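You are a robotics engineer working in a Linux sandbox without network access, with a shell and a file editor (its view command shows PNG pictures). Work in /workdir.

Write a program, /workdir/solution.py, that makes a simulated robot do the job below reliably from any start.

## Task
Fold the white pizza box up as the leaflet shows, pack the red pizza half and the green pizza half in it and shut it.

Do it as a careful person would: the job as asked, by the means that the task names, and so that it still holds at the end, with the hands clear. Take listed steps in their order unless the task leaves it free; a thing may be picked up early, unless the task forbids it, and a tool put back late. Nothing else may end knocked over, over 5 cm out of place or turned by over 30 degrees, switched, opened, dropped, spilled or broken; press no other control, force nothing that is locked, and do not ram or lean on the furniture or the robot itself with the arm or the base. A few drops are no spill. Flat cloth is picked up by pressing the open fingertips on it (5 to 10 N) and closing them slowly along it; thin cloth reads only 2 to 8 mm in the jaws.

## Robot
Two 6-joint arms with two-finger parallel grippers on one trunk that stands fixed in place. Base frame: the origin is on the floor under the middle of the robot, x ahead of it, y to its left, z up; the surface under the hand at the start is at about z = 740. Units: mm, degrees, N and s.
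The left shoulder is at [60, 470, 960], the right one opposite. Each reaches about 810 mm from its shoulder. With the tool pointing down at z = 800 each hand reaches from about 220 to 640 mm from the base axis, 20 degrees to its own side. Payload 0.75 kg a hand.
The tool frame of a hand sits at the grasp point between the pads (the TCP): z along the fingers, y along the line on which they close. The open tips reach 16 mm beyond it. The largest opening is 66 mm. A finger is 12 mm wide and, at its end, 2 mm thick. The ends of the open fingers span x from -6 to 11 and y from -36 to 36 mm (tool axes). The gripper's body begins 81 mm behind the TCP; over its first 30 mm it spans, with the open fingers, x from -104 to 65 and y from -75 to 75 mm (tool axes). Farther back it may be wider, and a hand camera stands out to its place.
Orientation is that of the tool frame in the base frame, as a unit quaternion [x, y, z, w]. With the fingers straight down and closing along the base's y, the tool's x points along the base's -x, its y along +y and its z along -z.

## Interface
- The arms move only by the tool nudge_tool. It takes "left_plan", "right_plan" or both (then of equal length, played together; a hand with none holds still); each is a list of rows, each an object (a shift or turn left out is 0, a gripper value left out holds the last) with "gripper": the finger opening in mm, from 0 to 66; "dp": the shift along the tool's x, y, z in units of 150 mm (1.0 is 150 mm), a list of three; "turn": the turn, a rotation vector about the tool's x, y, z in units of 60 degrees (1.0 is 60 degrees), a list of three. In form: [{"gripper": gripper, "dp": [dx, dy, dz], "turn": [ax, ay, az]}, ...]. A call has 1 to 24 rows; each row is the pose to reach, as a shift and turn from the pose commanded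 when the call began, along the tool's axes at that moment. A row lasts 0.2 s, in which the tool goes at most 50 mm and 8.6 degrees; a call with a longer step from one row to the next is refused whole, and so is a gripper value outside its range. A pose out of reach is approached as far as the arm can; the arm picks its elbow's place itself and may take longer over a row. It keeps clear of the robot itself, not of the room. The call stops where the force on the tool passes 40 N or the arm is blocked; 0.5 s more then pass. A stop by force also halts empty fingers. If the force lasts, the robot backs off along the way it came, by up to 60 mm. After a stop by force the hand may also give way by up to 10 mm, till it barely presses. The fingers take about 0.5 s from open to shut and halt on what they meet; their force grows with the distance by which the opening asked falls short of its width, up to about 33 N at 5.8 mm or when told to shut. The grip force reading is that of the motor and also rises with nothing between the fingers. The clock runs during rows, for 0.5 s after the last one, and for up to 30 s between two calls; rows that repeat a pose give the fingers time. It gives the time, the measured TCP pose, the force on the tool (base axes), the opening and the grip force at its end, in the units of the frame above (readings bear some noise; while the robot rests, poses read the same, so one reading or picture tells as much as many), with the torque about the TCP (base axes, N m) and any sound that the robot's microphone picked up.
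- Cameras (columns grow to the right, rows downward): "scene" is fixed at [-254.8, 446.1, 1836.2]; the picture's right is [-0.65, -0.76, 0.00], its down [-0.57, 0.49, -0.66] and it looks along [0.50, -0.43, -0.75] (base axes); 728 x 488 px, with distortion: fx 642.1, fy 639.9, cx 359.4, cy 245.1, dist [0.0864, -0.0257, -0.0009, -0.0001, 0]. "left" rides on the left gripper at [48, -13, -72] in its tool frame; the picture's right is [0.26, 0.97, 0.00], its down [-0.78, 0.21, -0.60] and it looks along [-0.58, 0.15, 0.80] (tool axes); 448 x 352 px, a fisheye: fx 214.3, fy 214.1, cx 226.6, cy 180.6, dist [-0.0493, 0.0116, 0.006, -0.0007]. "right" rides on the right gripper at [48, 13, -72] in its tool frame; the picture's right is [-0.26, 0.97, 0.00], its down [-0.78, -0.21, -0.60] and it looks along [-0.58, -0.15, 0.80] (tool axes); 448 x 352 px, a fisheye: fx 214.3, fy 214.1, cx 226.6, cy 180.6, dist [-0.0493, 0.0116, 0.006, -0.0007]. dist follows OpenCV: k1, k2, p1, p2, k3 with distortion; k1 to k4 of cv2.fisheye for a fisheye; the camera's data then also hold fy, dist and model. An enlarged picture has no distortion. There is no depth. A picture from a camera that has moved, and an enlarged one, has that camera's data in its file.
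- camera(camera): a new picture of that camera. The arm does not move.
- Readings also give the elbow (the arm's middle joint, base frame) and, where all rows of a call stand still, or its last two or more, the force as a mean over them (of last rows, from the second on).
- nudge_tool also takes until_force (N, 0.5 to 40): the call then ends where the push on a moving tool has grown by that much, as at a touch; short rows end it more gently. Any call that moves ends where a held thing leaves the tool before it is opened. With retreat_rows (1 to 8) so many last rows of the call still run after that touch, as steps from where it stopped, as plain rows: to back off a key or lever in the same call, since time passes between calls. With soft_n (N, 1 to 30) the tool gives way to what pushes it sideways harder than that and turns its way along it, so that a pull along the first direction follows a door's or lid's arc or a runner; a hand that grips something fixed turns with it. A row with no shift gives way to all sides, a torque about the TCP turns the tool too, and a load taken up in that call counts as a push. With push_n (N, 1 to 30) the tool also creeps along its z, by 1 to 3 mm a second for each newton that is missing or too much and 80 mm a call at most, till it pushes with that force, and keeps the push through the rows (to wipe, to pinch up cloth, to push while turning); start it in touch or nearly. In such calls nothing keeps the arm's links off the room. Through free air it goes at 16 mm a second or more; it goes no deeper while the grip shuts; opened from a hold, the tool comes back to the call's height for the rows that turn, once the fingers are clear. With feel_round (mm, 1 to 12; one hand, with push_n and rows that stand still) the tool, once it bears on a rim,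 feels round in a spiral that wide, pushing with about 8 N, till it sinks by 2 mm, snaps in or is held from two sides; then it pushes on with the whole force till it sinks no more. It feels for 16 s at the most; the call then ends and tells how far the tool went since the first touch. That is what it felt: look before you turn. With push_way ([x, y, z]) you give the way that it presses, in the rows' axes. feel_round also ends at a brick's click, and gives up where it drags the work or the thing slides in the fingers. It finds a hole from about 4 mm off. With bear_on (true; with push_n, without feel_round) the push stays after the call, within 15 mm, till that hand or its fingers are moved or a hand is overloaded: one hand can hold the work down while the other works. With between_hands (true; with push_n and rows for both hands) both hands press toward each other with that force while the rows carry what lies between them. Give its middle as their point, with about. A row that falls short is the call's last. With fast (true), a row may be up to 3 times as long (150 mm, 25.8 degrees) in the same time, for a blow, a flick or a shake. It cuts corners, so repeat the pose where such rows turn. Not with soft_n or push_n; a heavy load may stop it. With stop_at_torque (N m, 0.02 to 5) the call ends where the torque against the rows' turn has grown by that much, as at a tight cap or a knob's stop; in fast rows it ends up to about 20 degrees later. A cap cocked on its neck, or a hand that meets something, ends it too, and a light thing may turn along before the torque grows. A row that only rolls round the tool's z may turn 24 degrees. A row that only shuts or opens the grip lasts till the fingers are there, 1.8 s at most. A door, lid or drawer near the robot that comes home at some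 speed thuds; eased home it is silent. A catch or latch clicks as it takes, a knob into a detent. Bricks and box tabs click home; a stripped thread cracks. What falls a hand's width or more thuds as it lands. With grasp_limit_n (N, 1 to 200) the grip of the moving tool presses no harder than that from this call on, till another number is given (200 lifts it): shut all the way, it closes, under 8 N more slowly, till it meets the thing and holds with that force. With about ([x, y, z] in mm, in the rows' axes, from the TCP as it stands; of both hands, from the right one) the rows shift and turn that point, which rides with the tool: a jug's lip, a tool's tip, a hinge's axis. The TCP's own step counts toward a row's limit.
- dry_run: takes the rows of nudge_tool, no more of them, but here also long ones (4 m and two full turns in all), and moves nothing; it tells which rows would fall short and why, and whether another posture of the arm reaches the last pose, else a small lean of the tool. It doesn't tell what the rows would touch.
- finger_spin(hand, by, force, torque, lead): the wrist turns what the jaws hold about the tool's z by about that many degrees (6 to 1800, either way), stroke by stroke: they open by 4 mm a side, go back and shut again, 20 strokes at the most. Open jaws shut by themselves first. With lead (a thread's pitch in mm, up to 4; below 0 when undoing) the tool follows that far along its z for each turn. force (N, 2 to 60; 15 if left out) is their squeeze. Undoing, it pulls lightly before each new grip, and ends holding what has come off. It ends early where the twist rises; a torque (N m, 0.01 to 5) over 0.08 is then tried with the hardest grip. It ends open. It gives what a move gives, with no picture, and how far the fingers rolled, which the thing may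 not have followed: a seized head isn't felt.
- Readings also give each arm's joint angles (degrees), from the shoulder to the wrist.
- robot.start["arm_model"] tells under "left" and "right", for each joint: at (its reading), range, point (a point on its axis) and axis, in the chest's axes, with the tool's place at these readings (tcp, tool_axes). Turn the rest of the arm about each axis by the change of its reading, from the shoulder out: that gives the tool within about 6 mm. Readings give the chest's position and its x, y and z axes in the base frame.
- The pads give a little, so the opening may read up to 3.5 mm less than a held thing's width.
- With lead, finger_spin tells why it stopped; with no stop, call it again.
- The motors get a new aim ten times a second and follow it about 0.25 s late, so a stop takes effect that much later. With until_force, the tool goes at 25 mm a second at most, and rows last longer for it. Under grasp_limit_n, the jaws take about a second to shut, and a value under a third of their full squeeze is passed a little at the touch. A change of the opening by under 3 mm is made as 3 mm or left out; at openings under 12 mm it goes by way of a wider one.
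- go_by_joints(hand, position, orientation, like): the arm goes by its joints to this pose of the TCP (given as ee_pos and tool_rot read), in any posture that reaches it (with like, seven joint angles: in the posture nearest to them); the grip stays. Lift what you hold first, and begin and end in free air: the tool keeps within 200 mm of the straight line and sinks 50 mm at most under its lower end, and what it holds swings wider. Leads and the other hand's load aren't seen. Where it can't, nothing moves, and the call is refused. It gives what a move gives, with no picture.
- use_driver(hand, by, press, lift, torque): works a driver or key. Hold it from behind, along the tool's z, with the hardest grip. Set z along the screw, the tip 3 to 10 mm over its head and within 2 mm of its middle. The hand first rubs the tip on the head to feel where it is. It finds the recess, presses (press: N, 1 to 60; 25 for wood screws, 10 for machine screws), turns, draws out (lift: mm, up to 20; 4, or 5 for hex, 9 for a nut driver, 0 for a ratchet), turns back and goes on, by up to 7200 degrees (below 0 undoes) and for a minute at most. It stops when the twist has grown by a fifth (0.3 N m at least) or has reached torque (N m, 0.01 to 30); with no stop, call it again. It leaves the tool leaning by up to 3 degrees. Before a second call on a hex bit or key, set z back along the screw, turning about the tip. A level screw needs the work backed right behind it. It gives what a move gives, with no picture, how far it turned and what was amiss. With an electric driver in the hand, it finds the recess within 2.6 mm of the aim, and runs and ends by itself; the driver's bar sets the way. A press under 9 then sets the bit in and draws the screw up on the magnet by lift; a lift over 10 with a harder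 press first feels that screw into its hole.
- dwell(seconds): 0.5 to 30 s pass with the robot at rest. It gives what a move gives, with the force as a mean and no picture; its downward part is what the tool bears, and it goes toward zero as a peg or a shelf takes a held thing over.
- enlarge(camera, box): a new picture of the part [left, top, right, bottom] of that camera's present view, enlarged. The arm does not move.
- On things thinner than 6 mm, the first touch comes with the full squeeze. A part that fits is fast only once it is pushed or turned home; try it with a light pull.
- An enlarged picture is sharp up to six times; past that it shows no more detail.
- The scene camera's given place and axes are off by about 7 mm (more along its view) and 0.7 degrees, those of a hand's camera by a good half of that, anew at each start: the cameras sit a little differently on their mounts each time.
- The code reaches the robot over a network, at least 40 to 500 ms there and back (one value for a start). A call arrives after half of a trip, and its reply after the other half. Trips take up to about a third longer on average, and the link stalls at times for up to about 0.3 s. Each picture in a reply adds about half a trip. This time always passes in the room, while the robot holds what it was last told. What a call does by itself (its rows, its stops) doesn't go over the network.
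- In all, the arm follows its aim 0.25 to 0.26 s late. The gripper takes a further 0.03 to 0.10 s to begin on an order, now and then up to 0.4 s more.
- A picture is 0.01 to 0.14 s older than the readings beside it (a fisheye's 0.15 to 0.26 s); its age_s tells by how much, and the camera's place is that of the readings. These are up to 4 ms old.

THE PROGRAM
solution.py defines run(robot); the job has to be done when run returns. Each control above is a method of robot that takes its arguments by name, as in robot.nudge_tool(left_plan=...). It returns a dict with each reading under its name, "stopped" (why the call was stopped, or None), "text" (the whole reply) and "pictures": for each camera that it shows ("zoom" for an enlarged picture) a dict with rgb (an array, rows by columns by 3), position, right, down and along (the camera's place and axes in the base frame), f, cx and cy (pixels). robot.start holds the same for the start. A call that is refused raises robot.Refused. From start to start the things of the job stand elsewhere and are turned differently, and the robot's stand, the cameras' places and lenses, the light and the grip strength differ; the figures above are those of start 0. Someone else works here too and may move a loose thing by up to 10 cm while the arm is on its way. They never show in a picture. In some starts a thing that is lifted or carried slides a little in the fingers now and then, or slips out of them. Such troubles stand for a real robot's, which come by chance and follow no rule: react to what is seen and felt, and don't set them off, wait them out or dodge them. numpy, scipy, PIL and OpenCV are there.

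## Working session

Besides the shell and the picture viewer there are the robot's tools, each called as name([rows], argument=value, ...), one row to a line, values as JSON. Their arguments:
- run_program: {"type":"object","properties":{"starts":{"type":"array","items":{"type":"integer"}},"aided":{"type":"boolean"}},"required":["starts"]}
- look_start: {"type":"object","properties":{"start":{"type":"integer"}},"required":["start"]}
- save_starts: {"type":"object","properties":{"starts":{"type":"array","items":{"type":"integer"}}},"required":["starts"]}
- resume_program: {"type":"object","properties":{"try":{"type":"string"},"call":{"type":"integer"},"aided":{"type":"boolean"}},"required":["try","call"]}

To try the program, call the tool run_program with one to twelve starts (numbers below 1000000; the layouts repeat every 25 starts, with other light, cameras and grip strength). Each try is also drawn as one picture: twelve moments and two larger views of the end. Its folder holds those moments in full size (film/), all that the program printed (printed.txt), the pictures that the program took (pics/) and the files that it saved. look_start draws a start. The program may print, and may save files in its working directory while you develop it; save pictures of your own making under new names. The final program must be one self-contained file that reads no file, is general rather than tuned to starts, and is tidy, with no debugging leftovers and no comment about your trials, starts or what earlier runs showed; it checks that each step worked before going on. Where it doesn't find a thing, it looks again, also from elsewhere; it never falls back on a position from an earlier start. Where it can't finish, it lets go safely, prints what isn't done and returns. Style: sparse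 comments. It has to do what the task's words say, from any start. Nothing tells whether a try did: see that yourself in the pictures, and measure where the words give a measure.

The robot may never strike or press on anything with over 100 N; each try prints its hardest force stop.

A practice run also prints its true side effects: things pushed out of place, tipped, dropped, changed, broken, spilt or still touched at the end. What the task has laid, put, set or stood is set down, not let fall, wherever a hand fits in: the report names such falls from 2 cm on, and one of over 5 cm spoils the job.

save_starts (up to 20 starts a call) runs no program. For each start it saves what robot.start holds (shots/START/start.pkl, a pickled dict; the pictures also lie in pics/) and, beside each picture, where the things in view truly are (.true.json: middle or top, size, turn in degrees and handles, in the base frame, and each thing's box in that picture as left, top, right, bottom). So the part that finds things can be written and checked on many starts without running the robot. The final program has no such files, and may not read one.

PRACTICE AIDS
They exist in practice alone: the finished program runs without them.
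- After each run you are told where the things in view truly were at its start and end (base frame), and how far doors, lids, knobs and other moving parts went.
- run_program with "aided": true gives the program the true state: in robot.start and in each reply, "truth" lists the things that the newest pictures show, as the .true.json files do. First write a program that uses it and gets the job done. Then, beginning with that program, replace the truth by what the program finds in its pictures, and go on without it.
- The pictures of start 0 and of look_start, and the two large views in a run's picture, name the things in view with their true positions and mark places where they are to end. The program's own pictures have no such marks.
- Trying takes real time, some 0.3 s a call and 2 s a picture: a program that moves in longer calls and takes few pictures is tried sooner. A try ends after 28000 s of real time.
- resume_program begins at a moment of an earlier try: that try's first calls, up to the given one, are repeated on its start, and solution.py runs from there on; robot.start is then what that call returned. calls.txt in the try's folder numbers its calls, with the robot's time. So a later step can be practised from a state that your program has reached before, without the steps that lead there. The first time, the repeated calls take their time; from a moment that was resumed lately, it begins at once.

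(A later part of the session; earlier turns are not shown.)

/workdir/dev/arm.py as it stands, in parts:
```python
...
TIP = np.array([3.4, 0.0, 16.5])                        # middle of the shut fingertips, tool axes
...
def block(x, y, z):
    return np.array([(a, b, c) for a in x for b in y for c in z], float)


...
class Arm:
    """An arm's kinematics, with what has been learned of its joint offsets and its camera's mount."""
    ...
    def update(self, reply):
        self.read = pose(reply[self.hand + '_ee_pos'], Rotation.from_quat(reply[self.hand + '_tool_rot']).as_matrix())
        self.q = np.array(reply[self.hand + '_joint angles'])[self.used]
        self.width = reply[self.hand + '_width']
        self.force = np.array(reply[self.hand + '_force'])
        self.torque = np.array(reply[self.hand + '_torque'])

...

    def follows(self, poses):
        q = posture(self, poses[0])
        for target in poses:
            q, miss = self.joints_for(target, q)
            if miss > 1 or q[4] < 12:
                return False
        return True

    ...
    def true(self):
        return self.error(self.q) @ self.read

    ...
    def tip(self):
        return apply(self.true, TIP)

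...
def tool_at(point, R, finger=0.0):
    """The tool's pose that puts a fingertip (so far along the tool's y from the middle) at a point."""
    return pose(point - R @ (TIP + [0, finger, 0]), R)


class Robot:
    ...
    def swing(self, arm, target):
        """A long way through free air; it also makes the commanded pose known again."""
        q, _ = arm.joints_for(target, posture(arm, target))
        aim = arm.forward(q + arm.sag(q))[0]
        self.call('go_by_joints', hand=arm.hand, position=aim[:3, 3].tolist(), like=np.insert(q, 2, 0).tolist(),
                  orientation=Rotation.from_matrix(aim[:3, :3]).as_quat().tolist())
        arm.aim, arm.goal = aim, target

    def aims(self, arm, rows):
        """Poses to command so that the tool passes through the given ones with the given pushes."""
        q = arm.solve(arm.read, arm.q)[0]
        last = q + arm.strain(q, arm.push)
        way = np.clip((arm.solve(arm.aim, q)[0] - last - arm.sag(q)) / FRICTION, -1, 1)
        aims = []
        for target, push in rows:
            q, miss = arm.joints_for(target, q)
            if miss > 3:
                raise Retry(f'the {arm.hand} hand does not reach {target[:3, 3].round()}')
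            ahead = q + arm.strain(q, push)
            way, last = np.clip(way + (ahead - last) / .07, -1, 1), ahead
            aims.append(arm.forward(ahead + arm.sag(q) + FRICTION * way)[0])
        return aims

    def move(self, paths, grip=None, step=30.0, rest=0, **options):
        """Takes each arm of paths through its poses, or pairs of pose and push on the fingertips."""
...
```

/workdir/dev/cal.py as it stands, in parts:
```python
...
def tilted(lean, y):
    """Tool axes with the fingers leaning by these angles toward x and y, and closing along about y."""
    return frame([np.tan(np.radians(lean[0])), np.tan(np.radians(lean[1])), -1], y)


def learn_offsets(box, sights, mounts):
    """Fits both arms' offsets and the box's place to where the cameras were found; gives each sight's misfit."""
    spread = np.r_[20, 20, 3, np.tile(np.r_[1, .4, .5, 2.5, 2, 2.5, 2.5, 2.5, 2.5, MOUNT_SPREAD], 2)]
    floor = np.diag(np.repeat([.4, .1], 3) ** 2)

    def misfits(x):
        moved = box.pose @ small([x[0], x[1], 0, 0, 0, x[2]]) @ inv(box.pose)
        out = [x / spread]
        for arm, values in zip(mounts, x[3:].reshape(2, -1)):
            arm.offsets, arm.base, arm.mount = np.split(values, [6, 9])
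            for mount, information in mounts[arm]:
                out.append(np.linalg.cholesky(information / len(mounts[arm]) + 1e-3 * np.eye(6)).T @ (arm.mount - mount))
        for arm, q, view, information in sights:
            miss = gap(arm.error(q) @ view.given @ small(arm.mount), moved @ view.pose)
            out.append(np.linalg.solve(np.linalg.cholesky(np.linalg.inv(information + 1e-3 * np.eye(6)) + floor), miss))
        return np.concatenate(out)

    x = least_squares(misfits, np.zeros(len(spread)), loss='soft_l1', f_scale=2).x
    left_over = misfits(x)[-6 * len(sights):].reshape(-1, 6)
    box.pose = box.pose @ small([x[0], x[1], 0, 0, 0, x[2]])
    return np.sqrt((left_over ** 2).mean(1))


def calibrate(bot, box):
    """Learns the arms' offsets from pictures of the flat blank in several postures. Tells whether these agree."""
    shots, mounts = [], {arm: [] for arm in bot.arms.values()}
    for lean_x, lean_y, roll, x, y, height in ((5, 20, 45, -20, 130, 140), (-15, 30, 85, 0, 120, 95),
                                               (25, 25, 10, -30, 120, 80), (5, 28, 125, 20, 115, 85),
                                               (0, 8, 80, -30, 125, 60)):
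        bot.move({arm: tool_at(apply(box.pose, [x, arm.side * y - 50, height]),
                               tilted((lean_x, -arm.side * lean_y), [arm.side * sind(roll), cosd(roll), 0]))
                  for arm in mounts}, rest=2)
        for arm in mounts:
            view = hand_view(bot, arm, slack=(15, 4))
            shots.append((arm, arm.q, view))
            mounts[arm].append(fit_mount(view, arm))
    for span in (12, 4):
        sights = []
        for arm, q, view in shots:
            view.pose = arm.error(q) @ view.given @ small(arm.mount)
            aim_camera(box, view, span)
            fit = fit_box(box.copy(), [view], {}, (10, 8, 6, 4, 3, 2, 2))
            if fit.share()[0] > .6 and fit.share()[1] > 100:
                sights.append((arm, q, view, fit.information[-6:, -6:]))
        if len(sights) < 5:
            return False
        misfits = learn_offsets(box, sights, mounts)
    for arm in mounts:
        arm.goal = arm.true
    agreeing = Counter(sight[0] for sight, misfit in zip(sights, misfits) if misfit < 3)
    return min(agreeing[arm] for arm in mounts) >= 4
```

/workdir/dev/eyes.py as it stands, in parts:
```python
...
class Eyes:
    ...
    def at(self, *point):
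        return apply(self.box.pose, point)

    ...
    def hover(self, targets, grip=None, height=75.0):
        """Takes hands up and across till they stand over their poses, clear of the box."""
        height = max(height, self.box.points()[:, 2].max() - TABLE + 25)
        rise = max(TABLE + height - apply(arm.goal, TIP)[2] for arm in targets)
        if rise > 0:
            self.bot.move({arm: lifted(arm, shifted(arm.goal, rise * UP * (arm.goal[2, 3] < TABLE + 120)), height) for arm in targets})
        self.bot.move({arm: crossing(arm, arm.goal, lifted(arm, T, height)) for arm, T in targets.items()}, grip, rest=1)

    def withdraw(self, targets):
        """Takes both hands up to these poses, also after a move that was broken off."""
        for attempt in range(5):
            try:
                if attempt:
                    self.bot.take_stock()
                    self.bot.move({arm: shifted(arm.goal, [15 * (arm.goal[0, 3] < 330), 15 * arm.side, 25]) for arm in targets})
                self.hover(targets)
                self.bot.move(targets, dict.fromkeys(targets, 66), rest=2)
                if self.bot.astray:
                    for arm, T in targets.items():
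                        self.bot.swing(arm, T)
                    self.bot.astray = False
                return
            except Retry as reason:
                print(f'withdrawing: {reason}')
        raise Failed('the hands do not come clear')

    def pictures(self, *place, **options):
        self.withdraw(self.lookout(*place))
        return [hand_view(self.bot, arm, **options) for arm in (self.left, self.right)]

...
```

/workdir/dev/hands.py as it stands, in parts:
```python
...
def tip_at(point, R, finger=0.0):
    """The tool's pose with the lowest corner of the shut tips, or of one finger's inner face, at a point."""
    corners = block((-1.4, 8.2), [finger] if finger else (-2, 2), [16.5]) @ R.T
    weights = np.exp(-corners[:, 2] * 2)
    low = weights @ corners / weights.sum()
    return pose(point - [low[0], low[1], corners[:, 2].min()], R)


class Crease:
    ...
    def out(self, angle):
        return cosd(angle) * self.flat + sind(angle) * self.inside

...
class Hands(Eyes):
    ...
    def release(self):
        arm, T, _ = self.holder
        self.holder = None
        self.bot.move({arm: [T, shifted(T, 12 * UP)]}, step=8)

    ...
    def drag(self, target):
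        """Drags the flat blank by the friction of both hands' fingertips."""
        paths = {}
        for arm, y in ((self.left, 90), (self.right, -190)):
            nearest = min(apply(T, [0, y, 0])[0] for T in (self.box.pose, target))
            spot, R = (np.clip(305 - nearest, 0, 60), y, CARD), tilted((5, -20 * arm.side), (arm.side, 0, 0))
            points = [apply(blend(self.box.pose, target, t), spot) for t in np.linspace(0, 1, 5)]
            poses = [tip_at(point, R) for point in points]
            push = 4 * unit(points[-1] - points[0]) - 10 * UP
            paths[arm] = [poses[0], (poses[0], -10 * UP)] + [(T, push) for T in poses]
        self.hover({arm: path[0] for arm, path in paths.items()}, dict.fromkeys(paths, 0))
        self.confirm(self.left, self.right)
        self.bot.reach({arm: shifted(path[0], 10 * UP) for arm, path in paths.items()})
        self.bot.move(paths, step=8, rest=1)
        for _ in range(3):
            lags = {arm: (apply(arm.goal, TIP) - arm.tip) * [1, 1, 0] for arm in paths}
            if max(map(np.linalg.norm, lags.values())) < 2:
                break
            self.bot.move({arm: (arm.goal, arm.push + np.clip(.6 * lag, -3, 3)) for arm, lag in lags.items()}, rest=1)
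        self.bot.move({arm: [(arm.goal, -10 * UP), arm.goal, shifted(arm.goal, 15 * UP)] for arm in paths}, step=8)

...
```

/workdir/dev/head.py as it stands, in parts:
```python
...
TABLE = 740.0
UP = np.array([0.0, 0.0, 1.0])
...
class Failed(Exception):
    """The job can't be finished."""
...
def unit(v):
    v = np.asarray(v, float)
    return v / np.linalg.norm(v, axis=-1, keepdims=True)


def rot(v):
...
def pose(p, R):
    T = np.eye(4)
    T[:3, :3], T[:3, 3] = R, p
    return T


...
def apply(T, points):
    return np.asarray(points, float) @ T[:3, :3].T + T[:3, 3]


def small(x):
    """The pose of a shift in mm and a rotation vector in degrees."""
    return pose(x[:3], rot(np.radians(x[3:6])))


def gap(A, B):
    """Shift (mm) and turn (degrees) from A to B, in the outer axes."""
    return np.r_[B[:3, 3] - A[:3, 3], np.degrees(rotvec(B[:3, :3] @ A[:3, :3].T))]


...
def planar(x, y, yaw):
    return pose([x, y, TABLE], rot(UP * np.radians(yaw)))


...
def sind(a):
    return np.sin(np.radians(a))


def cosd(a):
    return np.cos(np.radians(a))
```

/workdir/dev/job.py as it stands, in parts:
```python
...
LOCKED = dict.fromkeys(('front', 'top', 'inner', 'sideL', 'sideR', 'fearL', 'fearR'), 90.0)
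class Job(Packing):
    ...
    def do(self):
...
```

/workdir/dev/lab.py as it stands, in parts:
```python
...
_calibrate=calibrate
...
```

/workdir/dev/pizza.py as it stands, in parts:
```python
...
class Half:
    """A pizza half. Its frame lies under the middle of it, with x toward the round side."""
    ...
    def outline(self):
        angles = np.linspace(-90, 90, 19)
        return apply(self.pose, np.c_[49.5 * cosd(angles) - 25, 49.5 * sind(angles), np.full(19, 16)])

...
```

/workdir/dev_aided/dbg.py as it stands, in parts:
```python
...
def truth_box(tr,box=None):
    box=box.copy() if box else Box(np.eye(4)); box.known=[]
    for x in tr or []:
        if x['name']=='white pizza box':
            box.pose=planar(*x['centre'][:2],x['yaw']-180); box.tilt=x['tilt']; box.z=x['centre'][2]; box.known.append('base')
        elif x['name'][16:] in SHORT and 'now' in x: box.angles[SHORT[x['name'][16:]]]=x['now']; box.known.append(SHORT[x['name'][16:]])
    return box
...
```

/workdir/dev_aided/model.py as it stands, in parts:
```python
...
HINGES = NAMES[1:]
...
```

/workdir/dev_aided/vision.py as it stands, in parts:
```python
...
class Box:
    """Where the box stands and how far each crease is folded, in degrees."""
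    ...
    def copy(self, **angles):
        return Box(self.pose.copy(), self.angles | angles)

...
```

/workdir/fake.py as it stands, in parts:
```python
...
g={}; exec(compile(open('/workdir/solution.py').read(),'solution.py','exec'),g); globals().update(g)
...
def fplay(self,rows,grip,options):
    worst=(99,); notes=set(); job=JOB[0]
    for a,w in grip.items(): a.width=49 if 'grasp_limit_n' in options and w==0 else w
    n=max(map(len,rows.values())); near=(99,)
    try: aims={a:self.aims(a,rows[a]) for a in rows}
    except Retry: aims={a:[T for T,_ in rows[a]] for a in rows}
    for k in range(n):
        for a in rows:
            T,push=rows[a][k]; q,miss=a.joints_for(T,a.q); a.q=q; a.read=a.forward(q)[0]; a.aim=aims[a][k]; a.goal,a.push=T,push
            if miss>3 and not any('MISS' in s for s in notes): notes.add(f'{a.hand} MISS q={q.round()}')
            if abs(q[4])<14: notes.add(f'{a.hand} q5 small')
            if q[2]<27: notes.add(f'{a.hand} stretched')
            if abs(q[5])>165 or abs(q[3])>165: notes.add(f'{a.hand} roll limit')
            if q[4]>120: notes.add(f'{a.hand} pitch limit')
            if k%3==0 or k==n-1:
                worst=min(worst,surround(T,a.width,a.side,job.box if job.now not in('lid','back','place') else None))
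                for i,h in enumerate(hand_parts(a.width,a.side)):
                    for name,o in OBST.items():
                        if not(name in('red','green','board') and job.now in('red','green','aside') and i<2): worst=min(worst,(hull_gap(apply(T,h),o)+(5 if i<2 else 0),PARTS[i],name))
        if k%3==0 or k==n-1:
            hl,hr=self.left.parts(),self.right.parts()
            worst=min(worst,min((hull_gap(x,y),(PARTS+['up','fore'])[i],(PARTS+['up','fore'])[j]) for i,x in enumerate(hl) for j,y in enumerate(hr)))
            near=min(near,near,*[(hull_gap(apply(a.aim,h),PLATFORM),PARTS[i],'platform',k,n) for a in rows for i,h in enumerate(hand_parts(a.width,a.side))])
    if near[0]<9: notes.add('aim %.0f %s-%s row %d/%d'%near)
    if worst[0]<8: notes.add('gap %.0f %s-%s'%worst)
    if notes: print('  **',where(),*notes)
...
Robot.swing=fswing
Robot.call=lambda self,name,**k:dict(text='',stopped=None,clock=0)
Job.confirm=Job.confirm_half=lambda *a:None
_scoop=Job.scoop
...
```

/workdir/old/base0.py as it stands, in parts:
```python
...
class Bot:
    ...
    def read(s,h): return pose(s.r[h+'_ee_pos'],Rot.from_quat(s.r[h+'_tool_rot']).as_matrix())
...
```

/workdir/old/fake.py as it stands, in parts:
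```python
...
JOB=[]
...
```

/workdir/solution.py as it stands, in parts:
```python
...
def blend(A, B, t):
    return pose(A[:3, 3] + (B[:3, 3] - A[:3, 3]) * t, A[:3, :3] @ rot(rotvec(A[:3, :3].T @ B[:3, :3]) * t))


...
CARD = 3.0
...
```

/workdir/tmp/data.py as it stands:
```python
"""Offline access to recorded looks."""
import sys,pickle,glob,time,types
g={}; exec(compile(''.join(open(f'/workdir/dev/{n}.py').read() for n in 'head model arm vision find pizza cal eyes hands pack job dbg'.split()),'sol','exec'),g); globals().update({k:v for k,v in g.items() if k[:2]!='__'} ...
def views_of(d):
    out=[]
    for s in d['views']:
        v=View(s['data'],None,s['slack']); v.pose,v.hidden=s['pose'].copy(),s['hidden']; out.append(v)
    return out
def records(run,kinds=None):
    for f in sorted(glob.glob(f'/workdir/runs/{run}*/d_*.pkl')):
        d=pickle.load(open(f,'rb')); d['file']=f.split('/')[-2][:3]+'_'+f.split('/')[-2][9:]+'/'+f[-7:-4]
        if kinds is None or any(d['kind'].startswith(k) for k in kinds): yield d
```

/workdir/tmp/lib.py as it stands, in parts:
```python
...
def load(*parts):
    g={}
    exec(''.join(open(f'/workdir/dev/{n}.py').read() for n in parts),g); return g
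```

run_program(starts=[206,219], aided=true)

```text
start 206: the program ran to its end; ended at 1029 s after 534 calls; force stops 0; side effects: none; picture: runs/066_start206/film.png
truly, at the start (base frame, mm): white pizza box middle [389.0, -39.0, 741.0], turned -163.0 degrees; red pizza half middle [612.0, -187.0, 756.0], turned -83.0 degrees; white pizza box inside top [389.0, -41.0, 743.0], turned -163.0 degrees; green pizza half middle [601.0, -98.0, 756.0], turned 97.0 degrees; white pizza box right lid wing middle [356.0, -238.0, 741.0], turned to 0.0 degrees (shut 90.0, open 0.0); white pizza box right back ear middle [320.0, -155.0, 741.0], turned to 0.0 degrees (shut 90.0, open 0.0); white pizza box lid middle [440.0, -210.0, 741.0], turned to -0.0 degrees (shut 90.0, open 0.0); white pizza box back wall middle [415.0, -127.0, 741.0], turned to -0.0 degrees (shut 90.0, open 0.0); white pizza box lid flap middle [464.0, -288.0, 741.0], turned to 0.0 degrees (shut 90.0, open 0.0); white pizza box inner wall middle [347.0, 98.0, 741.0], turned to 0.0 degrees (shut 90.0, open 0.0); white pizza box wall top middle [355.0, 74.0, 741.0], turned to -0.0 degrees (shut 90.0, open 0.0); white pizza box right side middle [294.0, -68.0, 741.0], turned to -0.0 degrees (shut 90.0, open 0.0); white pizza box front wall middle [362.0, 49.0, 741.0], turned to -0.0 degrees (shut 90.0, open 0.0); white pizza box left lid wing middle [526.0, -187.0, 741.0], turned to 0.0 degrees (shut 90.0, open 0.0); white pizza box left back ear middle [510.0, -98.0, 741.0], turned to 0.0 degrees (shut 90.0, open 0.0); white pizza box right front ear middle [267.0, 23.0, 741.0], turned to -0.0 degrees (shut 90.0, open 0.0)
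truly, at the end (base frame, mm): white pizza box middle [336.0, 15.0, 741.0], turned -179.0 degrees; white pizza box inside top [336.0, 14.0, 743.0], turned -179.0 degrees; white pizza box wall top middle [335.0, 81.0, 787.0], turned to 90.3 degrees (shut 90.0, open 0.0); white pizza box front wall middle [335.0, 85.0, 764.0], turned to 89.3 degrees (shut 90.0, open 0.0); white pizza box inner wall middle [335.0, 78.0, 764.0], turned to 88.8 degrees (shut 90.0, open 0.0); white pizza box lid middle [336.0, 8.0, 783.0], turned to 95.5 degrees (shut 90.0, open 0.0); white pizza box lid flap middle [336.0, 73.0, 762.0], turned to 84.0 degrees (shut 90.0, open 0.0); white pizza box right lid wing middle [264.0, 9.0, 766.0], turned to 89.4 degrees (shut 90.0, open 0.0); white pizza box right side middle [260.0, 14.0, 764.0], turned to 89.9 degrees (shut 90.0, open 0.0); white pizza box back wall middle [337.0, -55.0, 764.0], turned to 87.4 degrees (shut 90.0, open 0.0); white pizza box left side middle [413.0, 16.0, 764.0], turned to 89.8 degrees (shut 90.0, open 0.0); toy serving board middle [606.0, -142.0, 744.0], turned 97.0 degrees; parasol canopy middle [398.0, -535.0, 760.0], turned -90.0 degrees
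truly, parts that move: white pizza box right lid wing turns from 90 (shut) to 0 (open) degrees: 0 at the start, 0 to 153.1 on the way, 89.4 at the end; white pizza box right back ear turns from 90 (shut) to 0 (open) degrees: 0 at the start, -65.6 to 157.4 on the way, 89.4 at the end; white pizza box lid turns from 90 (shut) to 0 (open) degrees: -0 at the start, -0 to 95.5 on the way, 95.5 at the end; white pizza box back wall turns from 90 (shut) to 0 (open) degrees: -0 at the start, -0.6 to 90.6 on the way, 87.4 at the end; white pizza box lid flap turns from 90 (shut) to 0 (open) degrees: 0 at the start, 0 to 98.9 on the way, 84 at the end; white pizza box inner wall turns from 90 (shut) to 0 (open) degrees: 0 at the start, 0 to 109.2 on the way, 88.8 at the end; white pizza box wall top turns from 90 (shut) to 0 (open) degrees: -0 at the start, -0 to 97.5 on the way, 90.3 at the end; white pizza box right side turns from 90 (shut) to 0 (open) degrees: -0 at the start, -0 to 156.7 on the way, 89.9 at the end
first [-6.  8. -0.] gauge [-6. -5. -1.] box 382 -45 16 near 367 board 532 (532)
5 place  [  2. -10.   4.] ; 7 place  ; 10 sideL =94 fearL=-42 bearL=-41 ; 13 sideR =94 fearR=-36 bearR=-37 ; 16 bearR sideR=86 =94 ; 19 fearR =93 ; 22 bearL sideL=83 =88 ; 25 fearL =91 ;    stop 254 fold_front:1449 row 3 (left hand): the held thing left the tool; the co
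   stop 256 fold_front:1455 row 3 (left hand): the held thing left the tool; the co
28 front =91 top=90 inner=91 c0  !top:78>90 inner:100>91; 30 top =90 c2 ; 32 place  ; 35 wingL =94 ; 38 wingR =90 ; 41 flap =56 ; 44 back =41 ; 46 place  ; 49 red  [ 5. -3. -0.] ; 51 aside  [35. -3. -1.] ; 54 green  s0.59 [35. -3. -1.] [-36.  -2. 180.] ; 57 lid back=87 =97 flap=84 bearL=104  !bearL:89>104; The box is folded, packed and shut.

start 219: the program ran to its end; ended at 70 s after 42 calls; force stops 0; side effects: none; picture: runs/066_start219/film.png
truly, at the start (base frame, mm): white pizza box middle [299.0, 118.0, 741.0], turned -170.0 degrees; red pizza half middle [545.0, 37.0, 756.0], turned 78.0 degrees; white pizza box inside top [299.0, 117.0, 743.0], turned -170.0 degrees; green pizza half middle [526.0, -51.0, 756.0], turned -102.0 degrees; white pizza box lid flap middle [344.0, -138.0, 741.0], turned to 0.0 degrees (shut 90.0, open 0.0); white pizza box lid middle [330.0, -57.0, 741.0], turned to -0.0 degrees (shut 90.0, open 0.0); white pizza box left front ear middle [380.0, 228.0, 741.0], turned to -0.0 degrees (shut 90.0, open 0.0); white pizza box right lid wing middle [243.0, -75.0, 741.0], turned to 0.0 degrees (shut 90.0, open 0.0); white pizza box left lid wing middle [418.0, -44.0, 741.0], turned to 0.0 degrees (shut 90.0, open 0.0); white pizza box inner wall middle [274.0, 259.0, 741.0], turned to -0.0 degrees (shut 90.0, open 0.0); white pizza box wall top middle [278.0, 234.0, 741.0], turned to -0.0 degrees (shut 90.0, open 0.0); white pizza box front wall middle [283.0, 209.0, 741.0], turned to -0.0 degrees (shut 90.0, open 0.0); white pizza box left side middle [396.0, 136.0, 741.0], turned to -0.0 degrees (shut 90.0, open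 0.0); white pizza box back wall middle [315.0, 28.0, 741.0], turned to -0.0 degrees (shut 90.0, open 0.0); white pizza box right back ear middle [217.0, 11.0, 741.0], turned to 0.0 degrees (shut 90.0, open 0.0); white pizza box left back ear middle [412.0, 46.0, 741.0], turned to 0.0 degrees (shut 90.0, open 0.0)
truly, at the end (base frame, mm): white pizza box middle [299.0, 118.0, 741.0], turned -170.0 degrees; red pizza half middle [545.0, 37.0, 756.0], turned 78.0 degrees; white pizza box inside top [299.0, 117.0, 743.0], turned -170.0 degrees; green pizza half middle [526.0, -51.0, 756.0], turned -102.0 degrees; white pizza box lid flap middle [344.0, -138.0, 741.0], turned to 0.0 degrees (shut 90.0, open 0.0); white pizza box inner wall middle [274.0, 259.0, 741.0], turned to -0.0 degrees (shut 90.0, open 0.0); white pizza box left front ear middle [380.0, 228.0, 741.0], turned to -0.0 degrees (shut 90.0, open 0.0); white pizza box wall top middle [278.0, 234.0, 741.0], turned to -0.0 degrees (shut 90.0, open 0.0); white pizza box front wall middle [283.0, 209.0, 741.0], turned to -0.0 degrees (shut 90.0, open 0.0); white pizza box lid middle [330.0, -57.0, 741.0], turned to -0.0 degrees (shut 90.0, open 0.0); white pizza box left lid wing middle [418.0, -44.0, 741.0], turned to 0.0 degrees (shut 90.0, open 0.0); white pizza box right lid wing middle [243.0, -75.0, 741.0], turned to 0.0 degrees (shut 90.0, open 0.0); white pizza box left side middle [396.0, 136.0, 741.0], turned to -0.0 degrees (shut 90.0, open 0.0); white pizza box right front ear middle [185.0, 194.0, 741.0], turned to -0.0 degrees (shut 90.0, open 0.0); white pizza box back wall middle [315.0, 28.0, 741.0], turned to -0.0 degrees (shut 90.0, open 0.0); parasol canopy middle [348.0, -435.0, 760.0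], turned -90.0 degrees
truly, parts that move: white pizza box lid flap turns from 90 (shut) to 0 (open) degrees: 0 at the start, 0 to 0 on the way, 0 at the end; white pizza box lid turns from 90 (shut) to 0 (open) degrees: -0 at the start, -0 to -0 on the way, -0 at the end; white pizza box left front ear turns from 90 (shut) to 0 (open) degrees: -0 at the start, -0 to -0 on the way, -0 at the end; white pizza box right lid wing turns from 90 (shut) to 0 (open) degrees: 0 at the start, 0 to 0 on the way, 0 at the end; white pizza box left lid wing turns from 90 (shut) to 0 (open) degrees: 0 at the start, 0 to 0 on the way, 0 at the end; white pizza box inner wall turns from 90 (shut) to 0 (open) degrees: -0 at the start, -0 to -0 on the way, -0 at the end; white pizza box wall top turns from 90 (shut) to 0 (open) degrees: -0 at the start, -0 to -0 on the way, -0 at the end; white pizza box front wall turns from 90 (shut) to 0 (open) degrees: -0 at the start, -0 to -0 on the way, -0 at the end
first [-1.  1. -1.] gauge [ 4. -3. -1.] withdrawing: the left hand does not reach [260. 192. 893.]
withdrawing: the left hand does not reach [269. 201. 906.]
withdrawing: the left hand does not reach [277. 207. 923.]
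withdrawing: the left hand does not reach [287. 212. 943.]
withdrawing: the left hand does not reach [296. 220. 959.]
Giving up: the hands do not come clear.
withdrawing: the left hand does not reach [321. 178. 981.]
withdrawing: the left hand does not reach [329. 186. 996.]
withdrawing: the left hand does not reach [ 338.  194. 1011.]
withdrawing: the left hand does not reach [ 338.  201. 1026.]
withdrawing: the left hand does not reach [ 338.  197. 1038.]
Not done: folding the box, clicking the tabs home, packing the red half, packing the green half, shutting the box.
```

View /workdir/runs/066_start206/film.png

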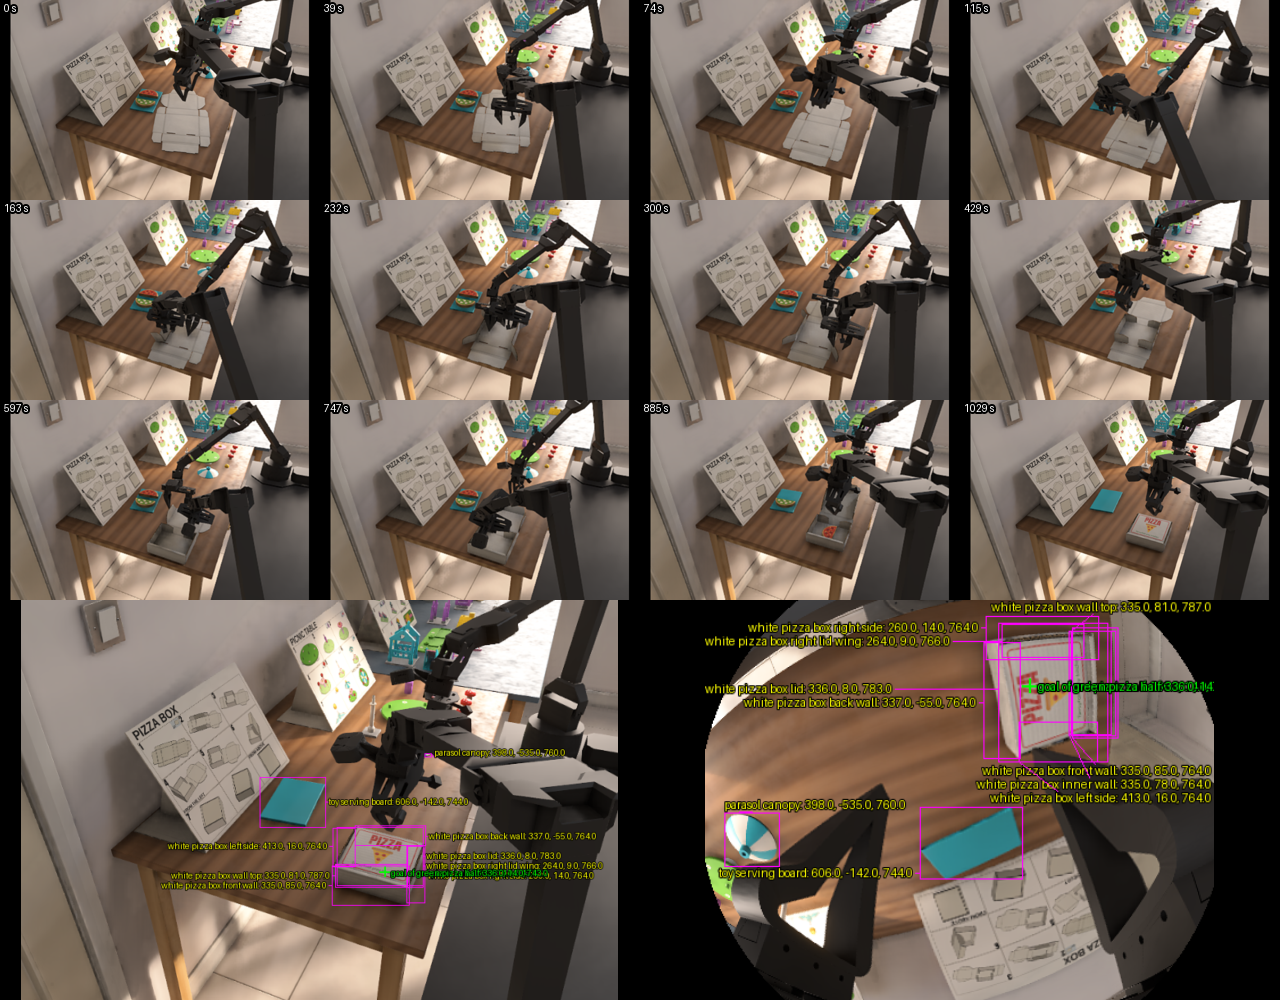

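```bash
cd /workdir; python3 - <<'E'
import sys; sys.path.insert(0,'/workdir/tmp')
from data import *
L=pickle.load(open('runs/066_start219/log.pkl','rb'))
for l in L:
    if 'arms' in l: print(l['n'],l['where'],*[f"{h[0]} q{a['q'].round()} tip{a['tip'].round()}" for h,a in l['arms'].items()])
s=pickle.load(open('shots/119/start.pkl','rb')); print(Arm('left',s).limits.T)
E
```

```text
1 hover:990<withdraw:999<pictures:1011<survey:1017<s l q[49. 11. 71.  5. 84. 48.] tip[ 349.  105. 1075.] r q[44.  5. 79.  7. 82. 44.] tip[ 350. -146. 1076.]
2 withdraw:1000<pictures:1011<survey:1017<survey:180 l q[49. 11. 71.  5. 83. 48.] tip[ 349.  105. 1075.] r q[45.  5. 79.  7. 82. 44.] tip[ 350. -146. 1075.]
8 calibrate:923<calibrate:1789<survey:1023<survey:18 l q[ 48.  -6. 133.  17.  36. -11.] tip[255. 202. 880.] r q[ 56.  18. 101.  11.  42.   3.] tip[304. -55. 879.]
11 calibrate:923<calibrate:1789<survey:1023<survey:18 l q[ 33.  12. 127.  46.  47. -90.] tip[276. 196. 833.] r q[ 46.  30.  94.  41.  50. -68.] tip[322. -44. 833.]
13 hand_view:876<hand_view:1718<calibrate:927<calibra l q[ 33.  12. 127.  46.  47. -90.] tip[276. 196. 833.] r q[ 46.  30.  94.  41.  50. -68.] tip[322. -44. 833.]
14 hover:990<withdraw:999<pictures:1011<survey:1017<s l q[34. -5. 93.  9. 81. 32.] tip[ 350.  236. 1067.] r q[56. 30. 43.  4. 93. 56.] tip[ 350.  -15. 1069.]
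15 withdraw:1000<pictures:1011<survey:1017<survey:180 l q[34. -5. 93.  9. 81. 32.] tip[ 349.  235. 1069.] r q[56. 30. 42.  4. 93. 56.] tip[ 351.  -14. 1070.]
19 calibrate:923<calibrate:1789<survey:1023<survey:18 l q[ 47.  -4. 131.  16.  36. -11.] tip[265. 197. 878.] r q[ 56.  17. 102.  11.  43.   2.] tip[306. -62. 879.]
22 calibrate:923<calibrate:1789<survey:1023<survey:18 l q[ 33.  13. 124.  46.  48. -89.] tip[285. 190. 834.] r q[ 45.  30.  95.  40.  51. -69.] tip[325. -50. 834.]
25 calibrate:923<calibrate:1789<survey:1023<survey:18 l q[ 60.   3. 145.  88.  -8. -45.] tip[257. 184. 818.] r q[ 65.  21. 116. -44.  16.  90.] tip[293. -54. 818.]
28 calibrate:923<calibrate:1789<survey:1023<survey:18 l q[  39.    9.  132. -132.  -25.   56.] tip[306. 188. 823.] r q[ 51.  27. 102.  28.  30. -92.] tip[343. -42. 823.]
31 calibrate:923<calibrate:1789<survey:1023<survey:18 l q[  52.   13.  126. -172.  -36.  146.] tip[256. 189. 799.] r q[ 58.  31.  94.   6.  49. -25.] tip[295. -59. 799.]
34 hover:989<withdraw:999<pictures:1011<look:1039<sur l q[  52.   11.  125. -172.  -39.  147.] tip[241. 194. 814.] r q[ 58.  30.  93.   5.  51. -25.] tip[295. -66. 812.]
35 withdraw:998<pictures:1011<look:1039<survey:1027<s l q[  49.    6.  124. -172.  -44.  143.] tip[256. 205. 844.] r q[ 56.  26.  93.   5.  54. -27.] tip[311. -79. 842.]
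36 withdraw:998<pictures:1011<look:1039<survey:1027<s l q[  45.    2.  122. -173.  -49.  140.] tip[275. 219. 873.] r q[ 53.  23.  92.   6.  58. -30.] tip[329. -92. 873.]
37 withdraw:998<pictures:1011<look:1039<survey:1027<s l q[  41.   -1.  119. -173.  -54.  136.] tip[293. 235. 904.] r q[ 50.  20.  90.   6.  62. -32.] tip[ 346. -107.  905.]
38 withdraw:998<pictures:1011<look:1039<survey:1027<s l q[  36.   -3.  116. -173.  -60.  132.] tip[310. 250. 933.] r q[ 48.  16.  90.   6.  66. -34.] tip[ 349. -123.  935.]
39 withdraw:998 l q[  32.   -5.  112. -173.  -65.  128.] tip[327. 265. 963.] r q[ 46.  12.  90.   6.  70. -35.] tip[ 350. -141.  965.]
40 withdraw:998 l q[  29.   -6.  107. -172.  -70.  125.] tip[343. 280. 994.] r q[ 45.   8.  89.   6.  73. -36.] tip[ 351. -156.  995.]
41 withdraw:998 l q[  26.   -8.  104. -172.  -75.  123.] tip[ 345.  297. 1025.] r q[ 43.   6.  87.   6.  78. -38.] tip[ 352. -172. 1026.]
42 withdraw:998 l q[  23.  -11.  101. -172.  -80.  120.] tip[ 345.  312. 1054.] r q[ 41.   3.  85.   6.  82. -39.] tip[ 355. -188. 1056.]
[[-175. -104.    2. -175. -105. -175.]
 [ 175.   70.  178.  175.  126.  175.]]
```

```bash
cd /workdir && cat > tmp/ed.py <<'E'
def sub(f,*pairs):
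    f='/workdir/'+f; s=open(f).read()
    for a,b in zip(pairs[::2],pairs[1::2]):
        assert a in s,(f,a); s=s.replace(a,b)
    open(f,'w').write(s)
E
python3 - <<'E'
import sys; sys.path.insert(0,'tmp')
from ed import sub
sub('dev/arm.py','            if miss > 3:\n','            if miss > 3 or q[4] < 4:\n',
'''    def follows(self, poses):
''','''    def follows(self, poses, bend=12):
        """Whether the arm can pass through the poses with its wrist bent at least so far."""
''','q[4] < 12:','q[4] < bend:')
sub('dev/cal.py','''def learn_offsets(''','''def viewpoint(arm, box, lean, roll, x, y, height):
    """A pose over the blank, made more upright where it would stretch the wrist out."""
    point = apply(box.pose, [x, arm.side * y - 50, height])
    point[0] = max(point[0], 290)
    poses = [tool_at(point, tilted(np.multiply(lean, [share, -arm.side * share]), [arm.side * sind(roll), cosd(roll), 0]))
             for share in (1, .8, .6, .4, .2)]
    return next((T for T in poses if arm.follows([T], 28)), poses[-1])


def learn_offsets(''','''    for lean_x, lean_y, roll, x, y, height in ((5, 20, 45, -20, 130, 140), (-15, 30, 85, 0, 120, 95),
                                               (25, 25, 10, -30, 120, 80), (5, 28, 125, 20, 115, 85),
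                                               (0, 8, 80, -30, 125, 60)):
        bot.move({arm: tool_at(apply(box.pose, [x, arm.side * y - 50, height]),
                               tilted((lean_x, -arm.side * lean_y), [arm.side * sind(roll), cosd(roll), 0]))
                  for arm in mounts}, rest=2)
''','''    for place in (((5, 20), 45, -20, 130, 140), ((-15, 30), 85, 0, 120, 95), ((25, 25), 10, -30, 120, 80),
                  ((5, 28), 125, 20, 115, 85), ((0, 8), 80, -30, 125, 60)):
        bot.move({arm: viewpoint(arm, box, *place) for arm in mounts}, rest=2)
''')
sub('dev/eyes.py','''                self.hover(targets)
                self.bot.move(targets, dict.fromkeys(targets, 66), rest=2)
                if self.bot.astray:
                    for arm, T in targets.items():
                        self.bot.swing(arm, T)
                    self.bot.astray = False
                return
''','''                if attempt < 2 or min(arm.tip[2] for arm in targets) < TABLE + 150:
                    self.hover(targets)
                    self.bot.move(targets, dict.fromkeys(targets, 66), rest=2)
                if self.bot.astray:
                    for arm, T in targets.items():
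                        self.bot.swing(arm, T)
                    self.bot.astray = False
                    self.bot.move(targets, dict.fromkeys(targets, 66), rest=2)
                return
''','for attempt in range(5):','for attempt in range(8):')
s=open('fake.py').read()
s=s[:s.index('Job.confirm=')]+'''Job.confirm=lambda *a:None
Job.sight=lambda job,arm,half,*a:half.pose
_scoop=Job.scoop
def scoop(*a):
    _scoop(*a); return True
Job.scoop=scoop
class Stop(Exception): pass
g['hand_view']=lambda *a,**k:None; g['fit_mount']=lambda *a:None
def look(job,worked=()):
    x,y,_=job.at({'L':10,'R':-65}.get(worked[0][-1] if worked else '',-40),-45,0); job.pictures(np.clip(x,280,420),np.clip(y,-140,140),215)
def step(job,name,action,expected,worked):
    job.now=name; job.tries[name]+=1
    if VERBOSE: print(name)
    if job.tries[name]>9: raise Failed(name)
    try: action()
    except Retry as e: print('  retry',name,e)
    if job.holder: job.release()
    job.box=expected.copy()
    if name=='sideL' and not action.args[1]: job.box.angles.update(sideL=78,fearL=0,bearL=0)
    elif name=='top': job.locked=LOCKED
    elif name in('red','green'): action.args[0].pose=job.box.pose@small([action.args[1],-2,3,0,0,0]); OBST.pop(name)
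    elif name=='aside': action.args[0].pose=job.box.pose@small([35,-2,3,0,0,0])
    look(job,worked)
    if name in('back','red','aside'): job.pictures(min(job.board-40,480),-20,240,38)
Job.step=step
_plan=Job.plan
def plan(job,half,x):
    import time; t=time.time(); p=_plan(job,half,x)
    if not p: print('   no plan'); return
    arm,grip,way=p
    if VERBOSE or PACK: print('   plan',half.name,arm.hand,'lean %.0f'%np.degrees(np.arccos(-grip[2,2])),'grip',apply(grip,TIP),'side %.0f'%np.degrees(np.arcsin(abs(grip[2,1]))),'via',gap(job.box.pose,way[5])[[0,1,5]],'%.1fs'%(time.time()-t))
    return p
Job.plan=plan
VERBOSE='-v' in sys.argv; PACK='pack' in sys.argv
for i in [a for a in sys.argv[1:] if a.isdigit()]:
    print('layout',i)
    s=pickle.load(open(f'/workdir/shots/{i}/start.pkl','rb')); T={}
    for f in glob.glob(f'/workdir/shots/{i}/pics/*.true.json'):
        d=json.load(open(f))
        for x in (d if isinstance(d,list) else d.get('things',d)): T[x['name']]=x
    job=Job(types.SimpleNamespace(start=s)); JOB[:]=[job]; job.now=''; job.gauge=np.eye(4)
    job.box=truth_box(T.values())
    job.halves={n:Half(n,pose(np.array(T[n+' pizza half']['centre'])-8*UP,rot(UP*np.radians(T[n+' pizza half']['yaw'])))) for n in('red','green')}
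    r,gr=(h.pose[:3,3] for h in job.halves.values()); d=unit(r-gr); job.board=(r[0]+gr[0])/2-58*abs(d[1])-90*abs(d[0])
    OBST={h.name:np.vstack([h.outline(),h.outline()-16*UP]) for h in job.halves.values()}
    OBST['board']=apply(pose((r+gr)/2,job.halves['red'].pose[:3,:3]),block((-90,90),(-58,58),(-8,0)))
    if 'parasol canopy' in T: OBST['parasol']=block((-52,52),(-52,52),(-20,22))+T['parasol canopy']['centre']
    job.pictures(350,-20,330)
    if PACK:
        job.box=Box(planar(330,10,0),dict.fromkeys(HINGES,91)|dict(back=44,lid=3,flap=55)); job.locked=LOCKED; job.tries['top']=1
    else:
        try: _calibrate(job.bot,job.box)
        except AttributeError: pass
        except Retry as e: print('  cal',e)
        look(job); job.pictures(430,-20,240,38)
    if 'sweep' in sys.argv:
        for y in job.SWEEP:
            for p in ((350,y,330),(340,y,330),(430,y,240,38),(480,y,300,30),(300,y,300,0),(480,-20,240,38)): job.pictures(*p)
    if 'first' in sys.argv:
        job.next_step=lambda n=job.next_step: n() if job.tries['place']<1 else None
    try: job.do()
    except Failed as e: print('FAILED',e)
'''
s=s.replace("Robot.call=lambda self,name,**k:dict(text='',stopped=None,clock=0)","Robot.call=lambda self,name,**k:dict(text='',stopped=None,clock=0)")
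s=s.replace("if abs(q[4])<14:","if q[4]<16:")
open('fake.py','w').write(s)
E
./mk; export OMP_NUM_THREADS=1; (python3 fake.py $(seq 0 12) first > tmp/f1.txt 2>&1 & python3 fake.py $(seq 13 23) first > tmp/f2.txt 2>&1; python3 fake.py 24 first sweep >> tmp/f2.txt 2>&1; wait); cat tmp/f1.txt tmp/f2.txt | cut -c1-170
```

```text
layout 0
layout 1
layout 2
layout 3
layout 4
layout 5
layout 6
layout 7
layout 8
layout 9
layout 10
layout 11
layout 12
layout 13
  ** drag:1227 right q5 small
layout 14
  ** drag:1227 right q5 small
layout 15
  ** drag:1227 right q5 small
layout 16
layout 17
layout 18
layout 19
  ** drag:1227 left q5 small
layout 20
layout 21
layout 22
layout 23
layout 24
  ** withdraw:1008<pictures:1020 left stretched
  ** withdraw:1008<pictures:1020 left stretched
```

```bash
cd /workdir && python3 - <<'E'
import sys; sys.path.insert(0,'tmp')
from ed import sub
sub('dev/hands.py','''            spot, R = (np.clip(305 - nearest, 0, 60), y, CARD), tilted((5, -20 * arm.side), (arm.side, 0, 0))
            points = [apply(blend(self.box.pose, target, t), spot) for t in np.linspace(0, 1, 5)]
            poses = [tip_at(point, R) for point in points]
''','''            points = [apply(blend(self.box.pose, target, t), (np.clip(305 - nearest, 0, 60), y, CARD)) for t in np.linspace(0, 1, 5)]
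            for lean in (20, 12, 4, 30):
                poses = [tip_at(point, tilted((5, -lean * arm.side), (arm.side, 0, 0))) for point in points]
                if arm.follows(poses, 22):
                    break
''')
E
./mk; export OMP_NUM_THREADS=1; (python3 fake.py 13 14 first > tmp/f1.txt 2>&1 & python3 fake.py 15 19 first > tmp/f2.txt 2>&1; wait); cat tmp/f1.txt tmp/f2.txt | cut -c1-170; wc -l solution.py
```

```text
layout 13
layout 14
layout 15
layout 19
1826 solution.py
```

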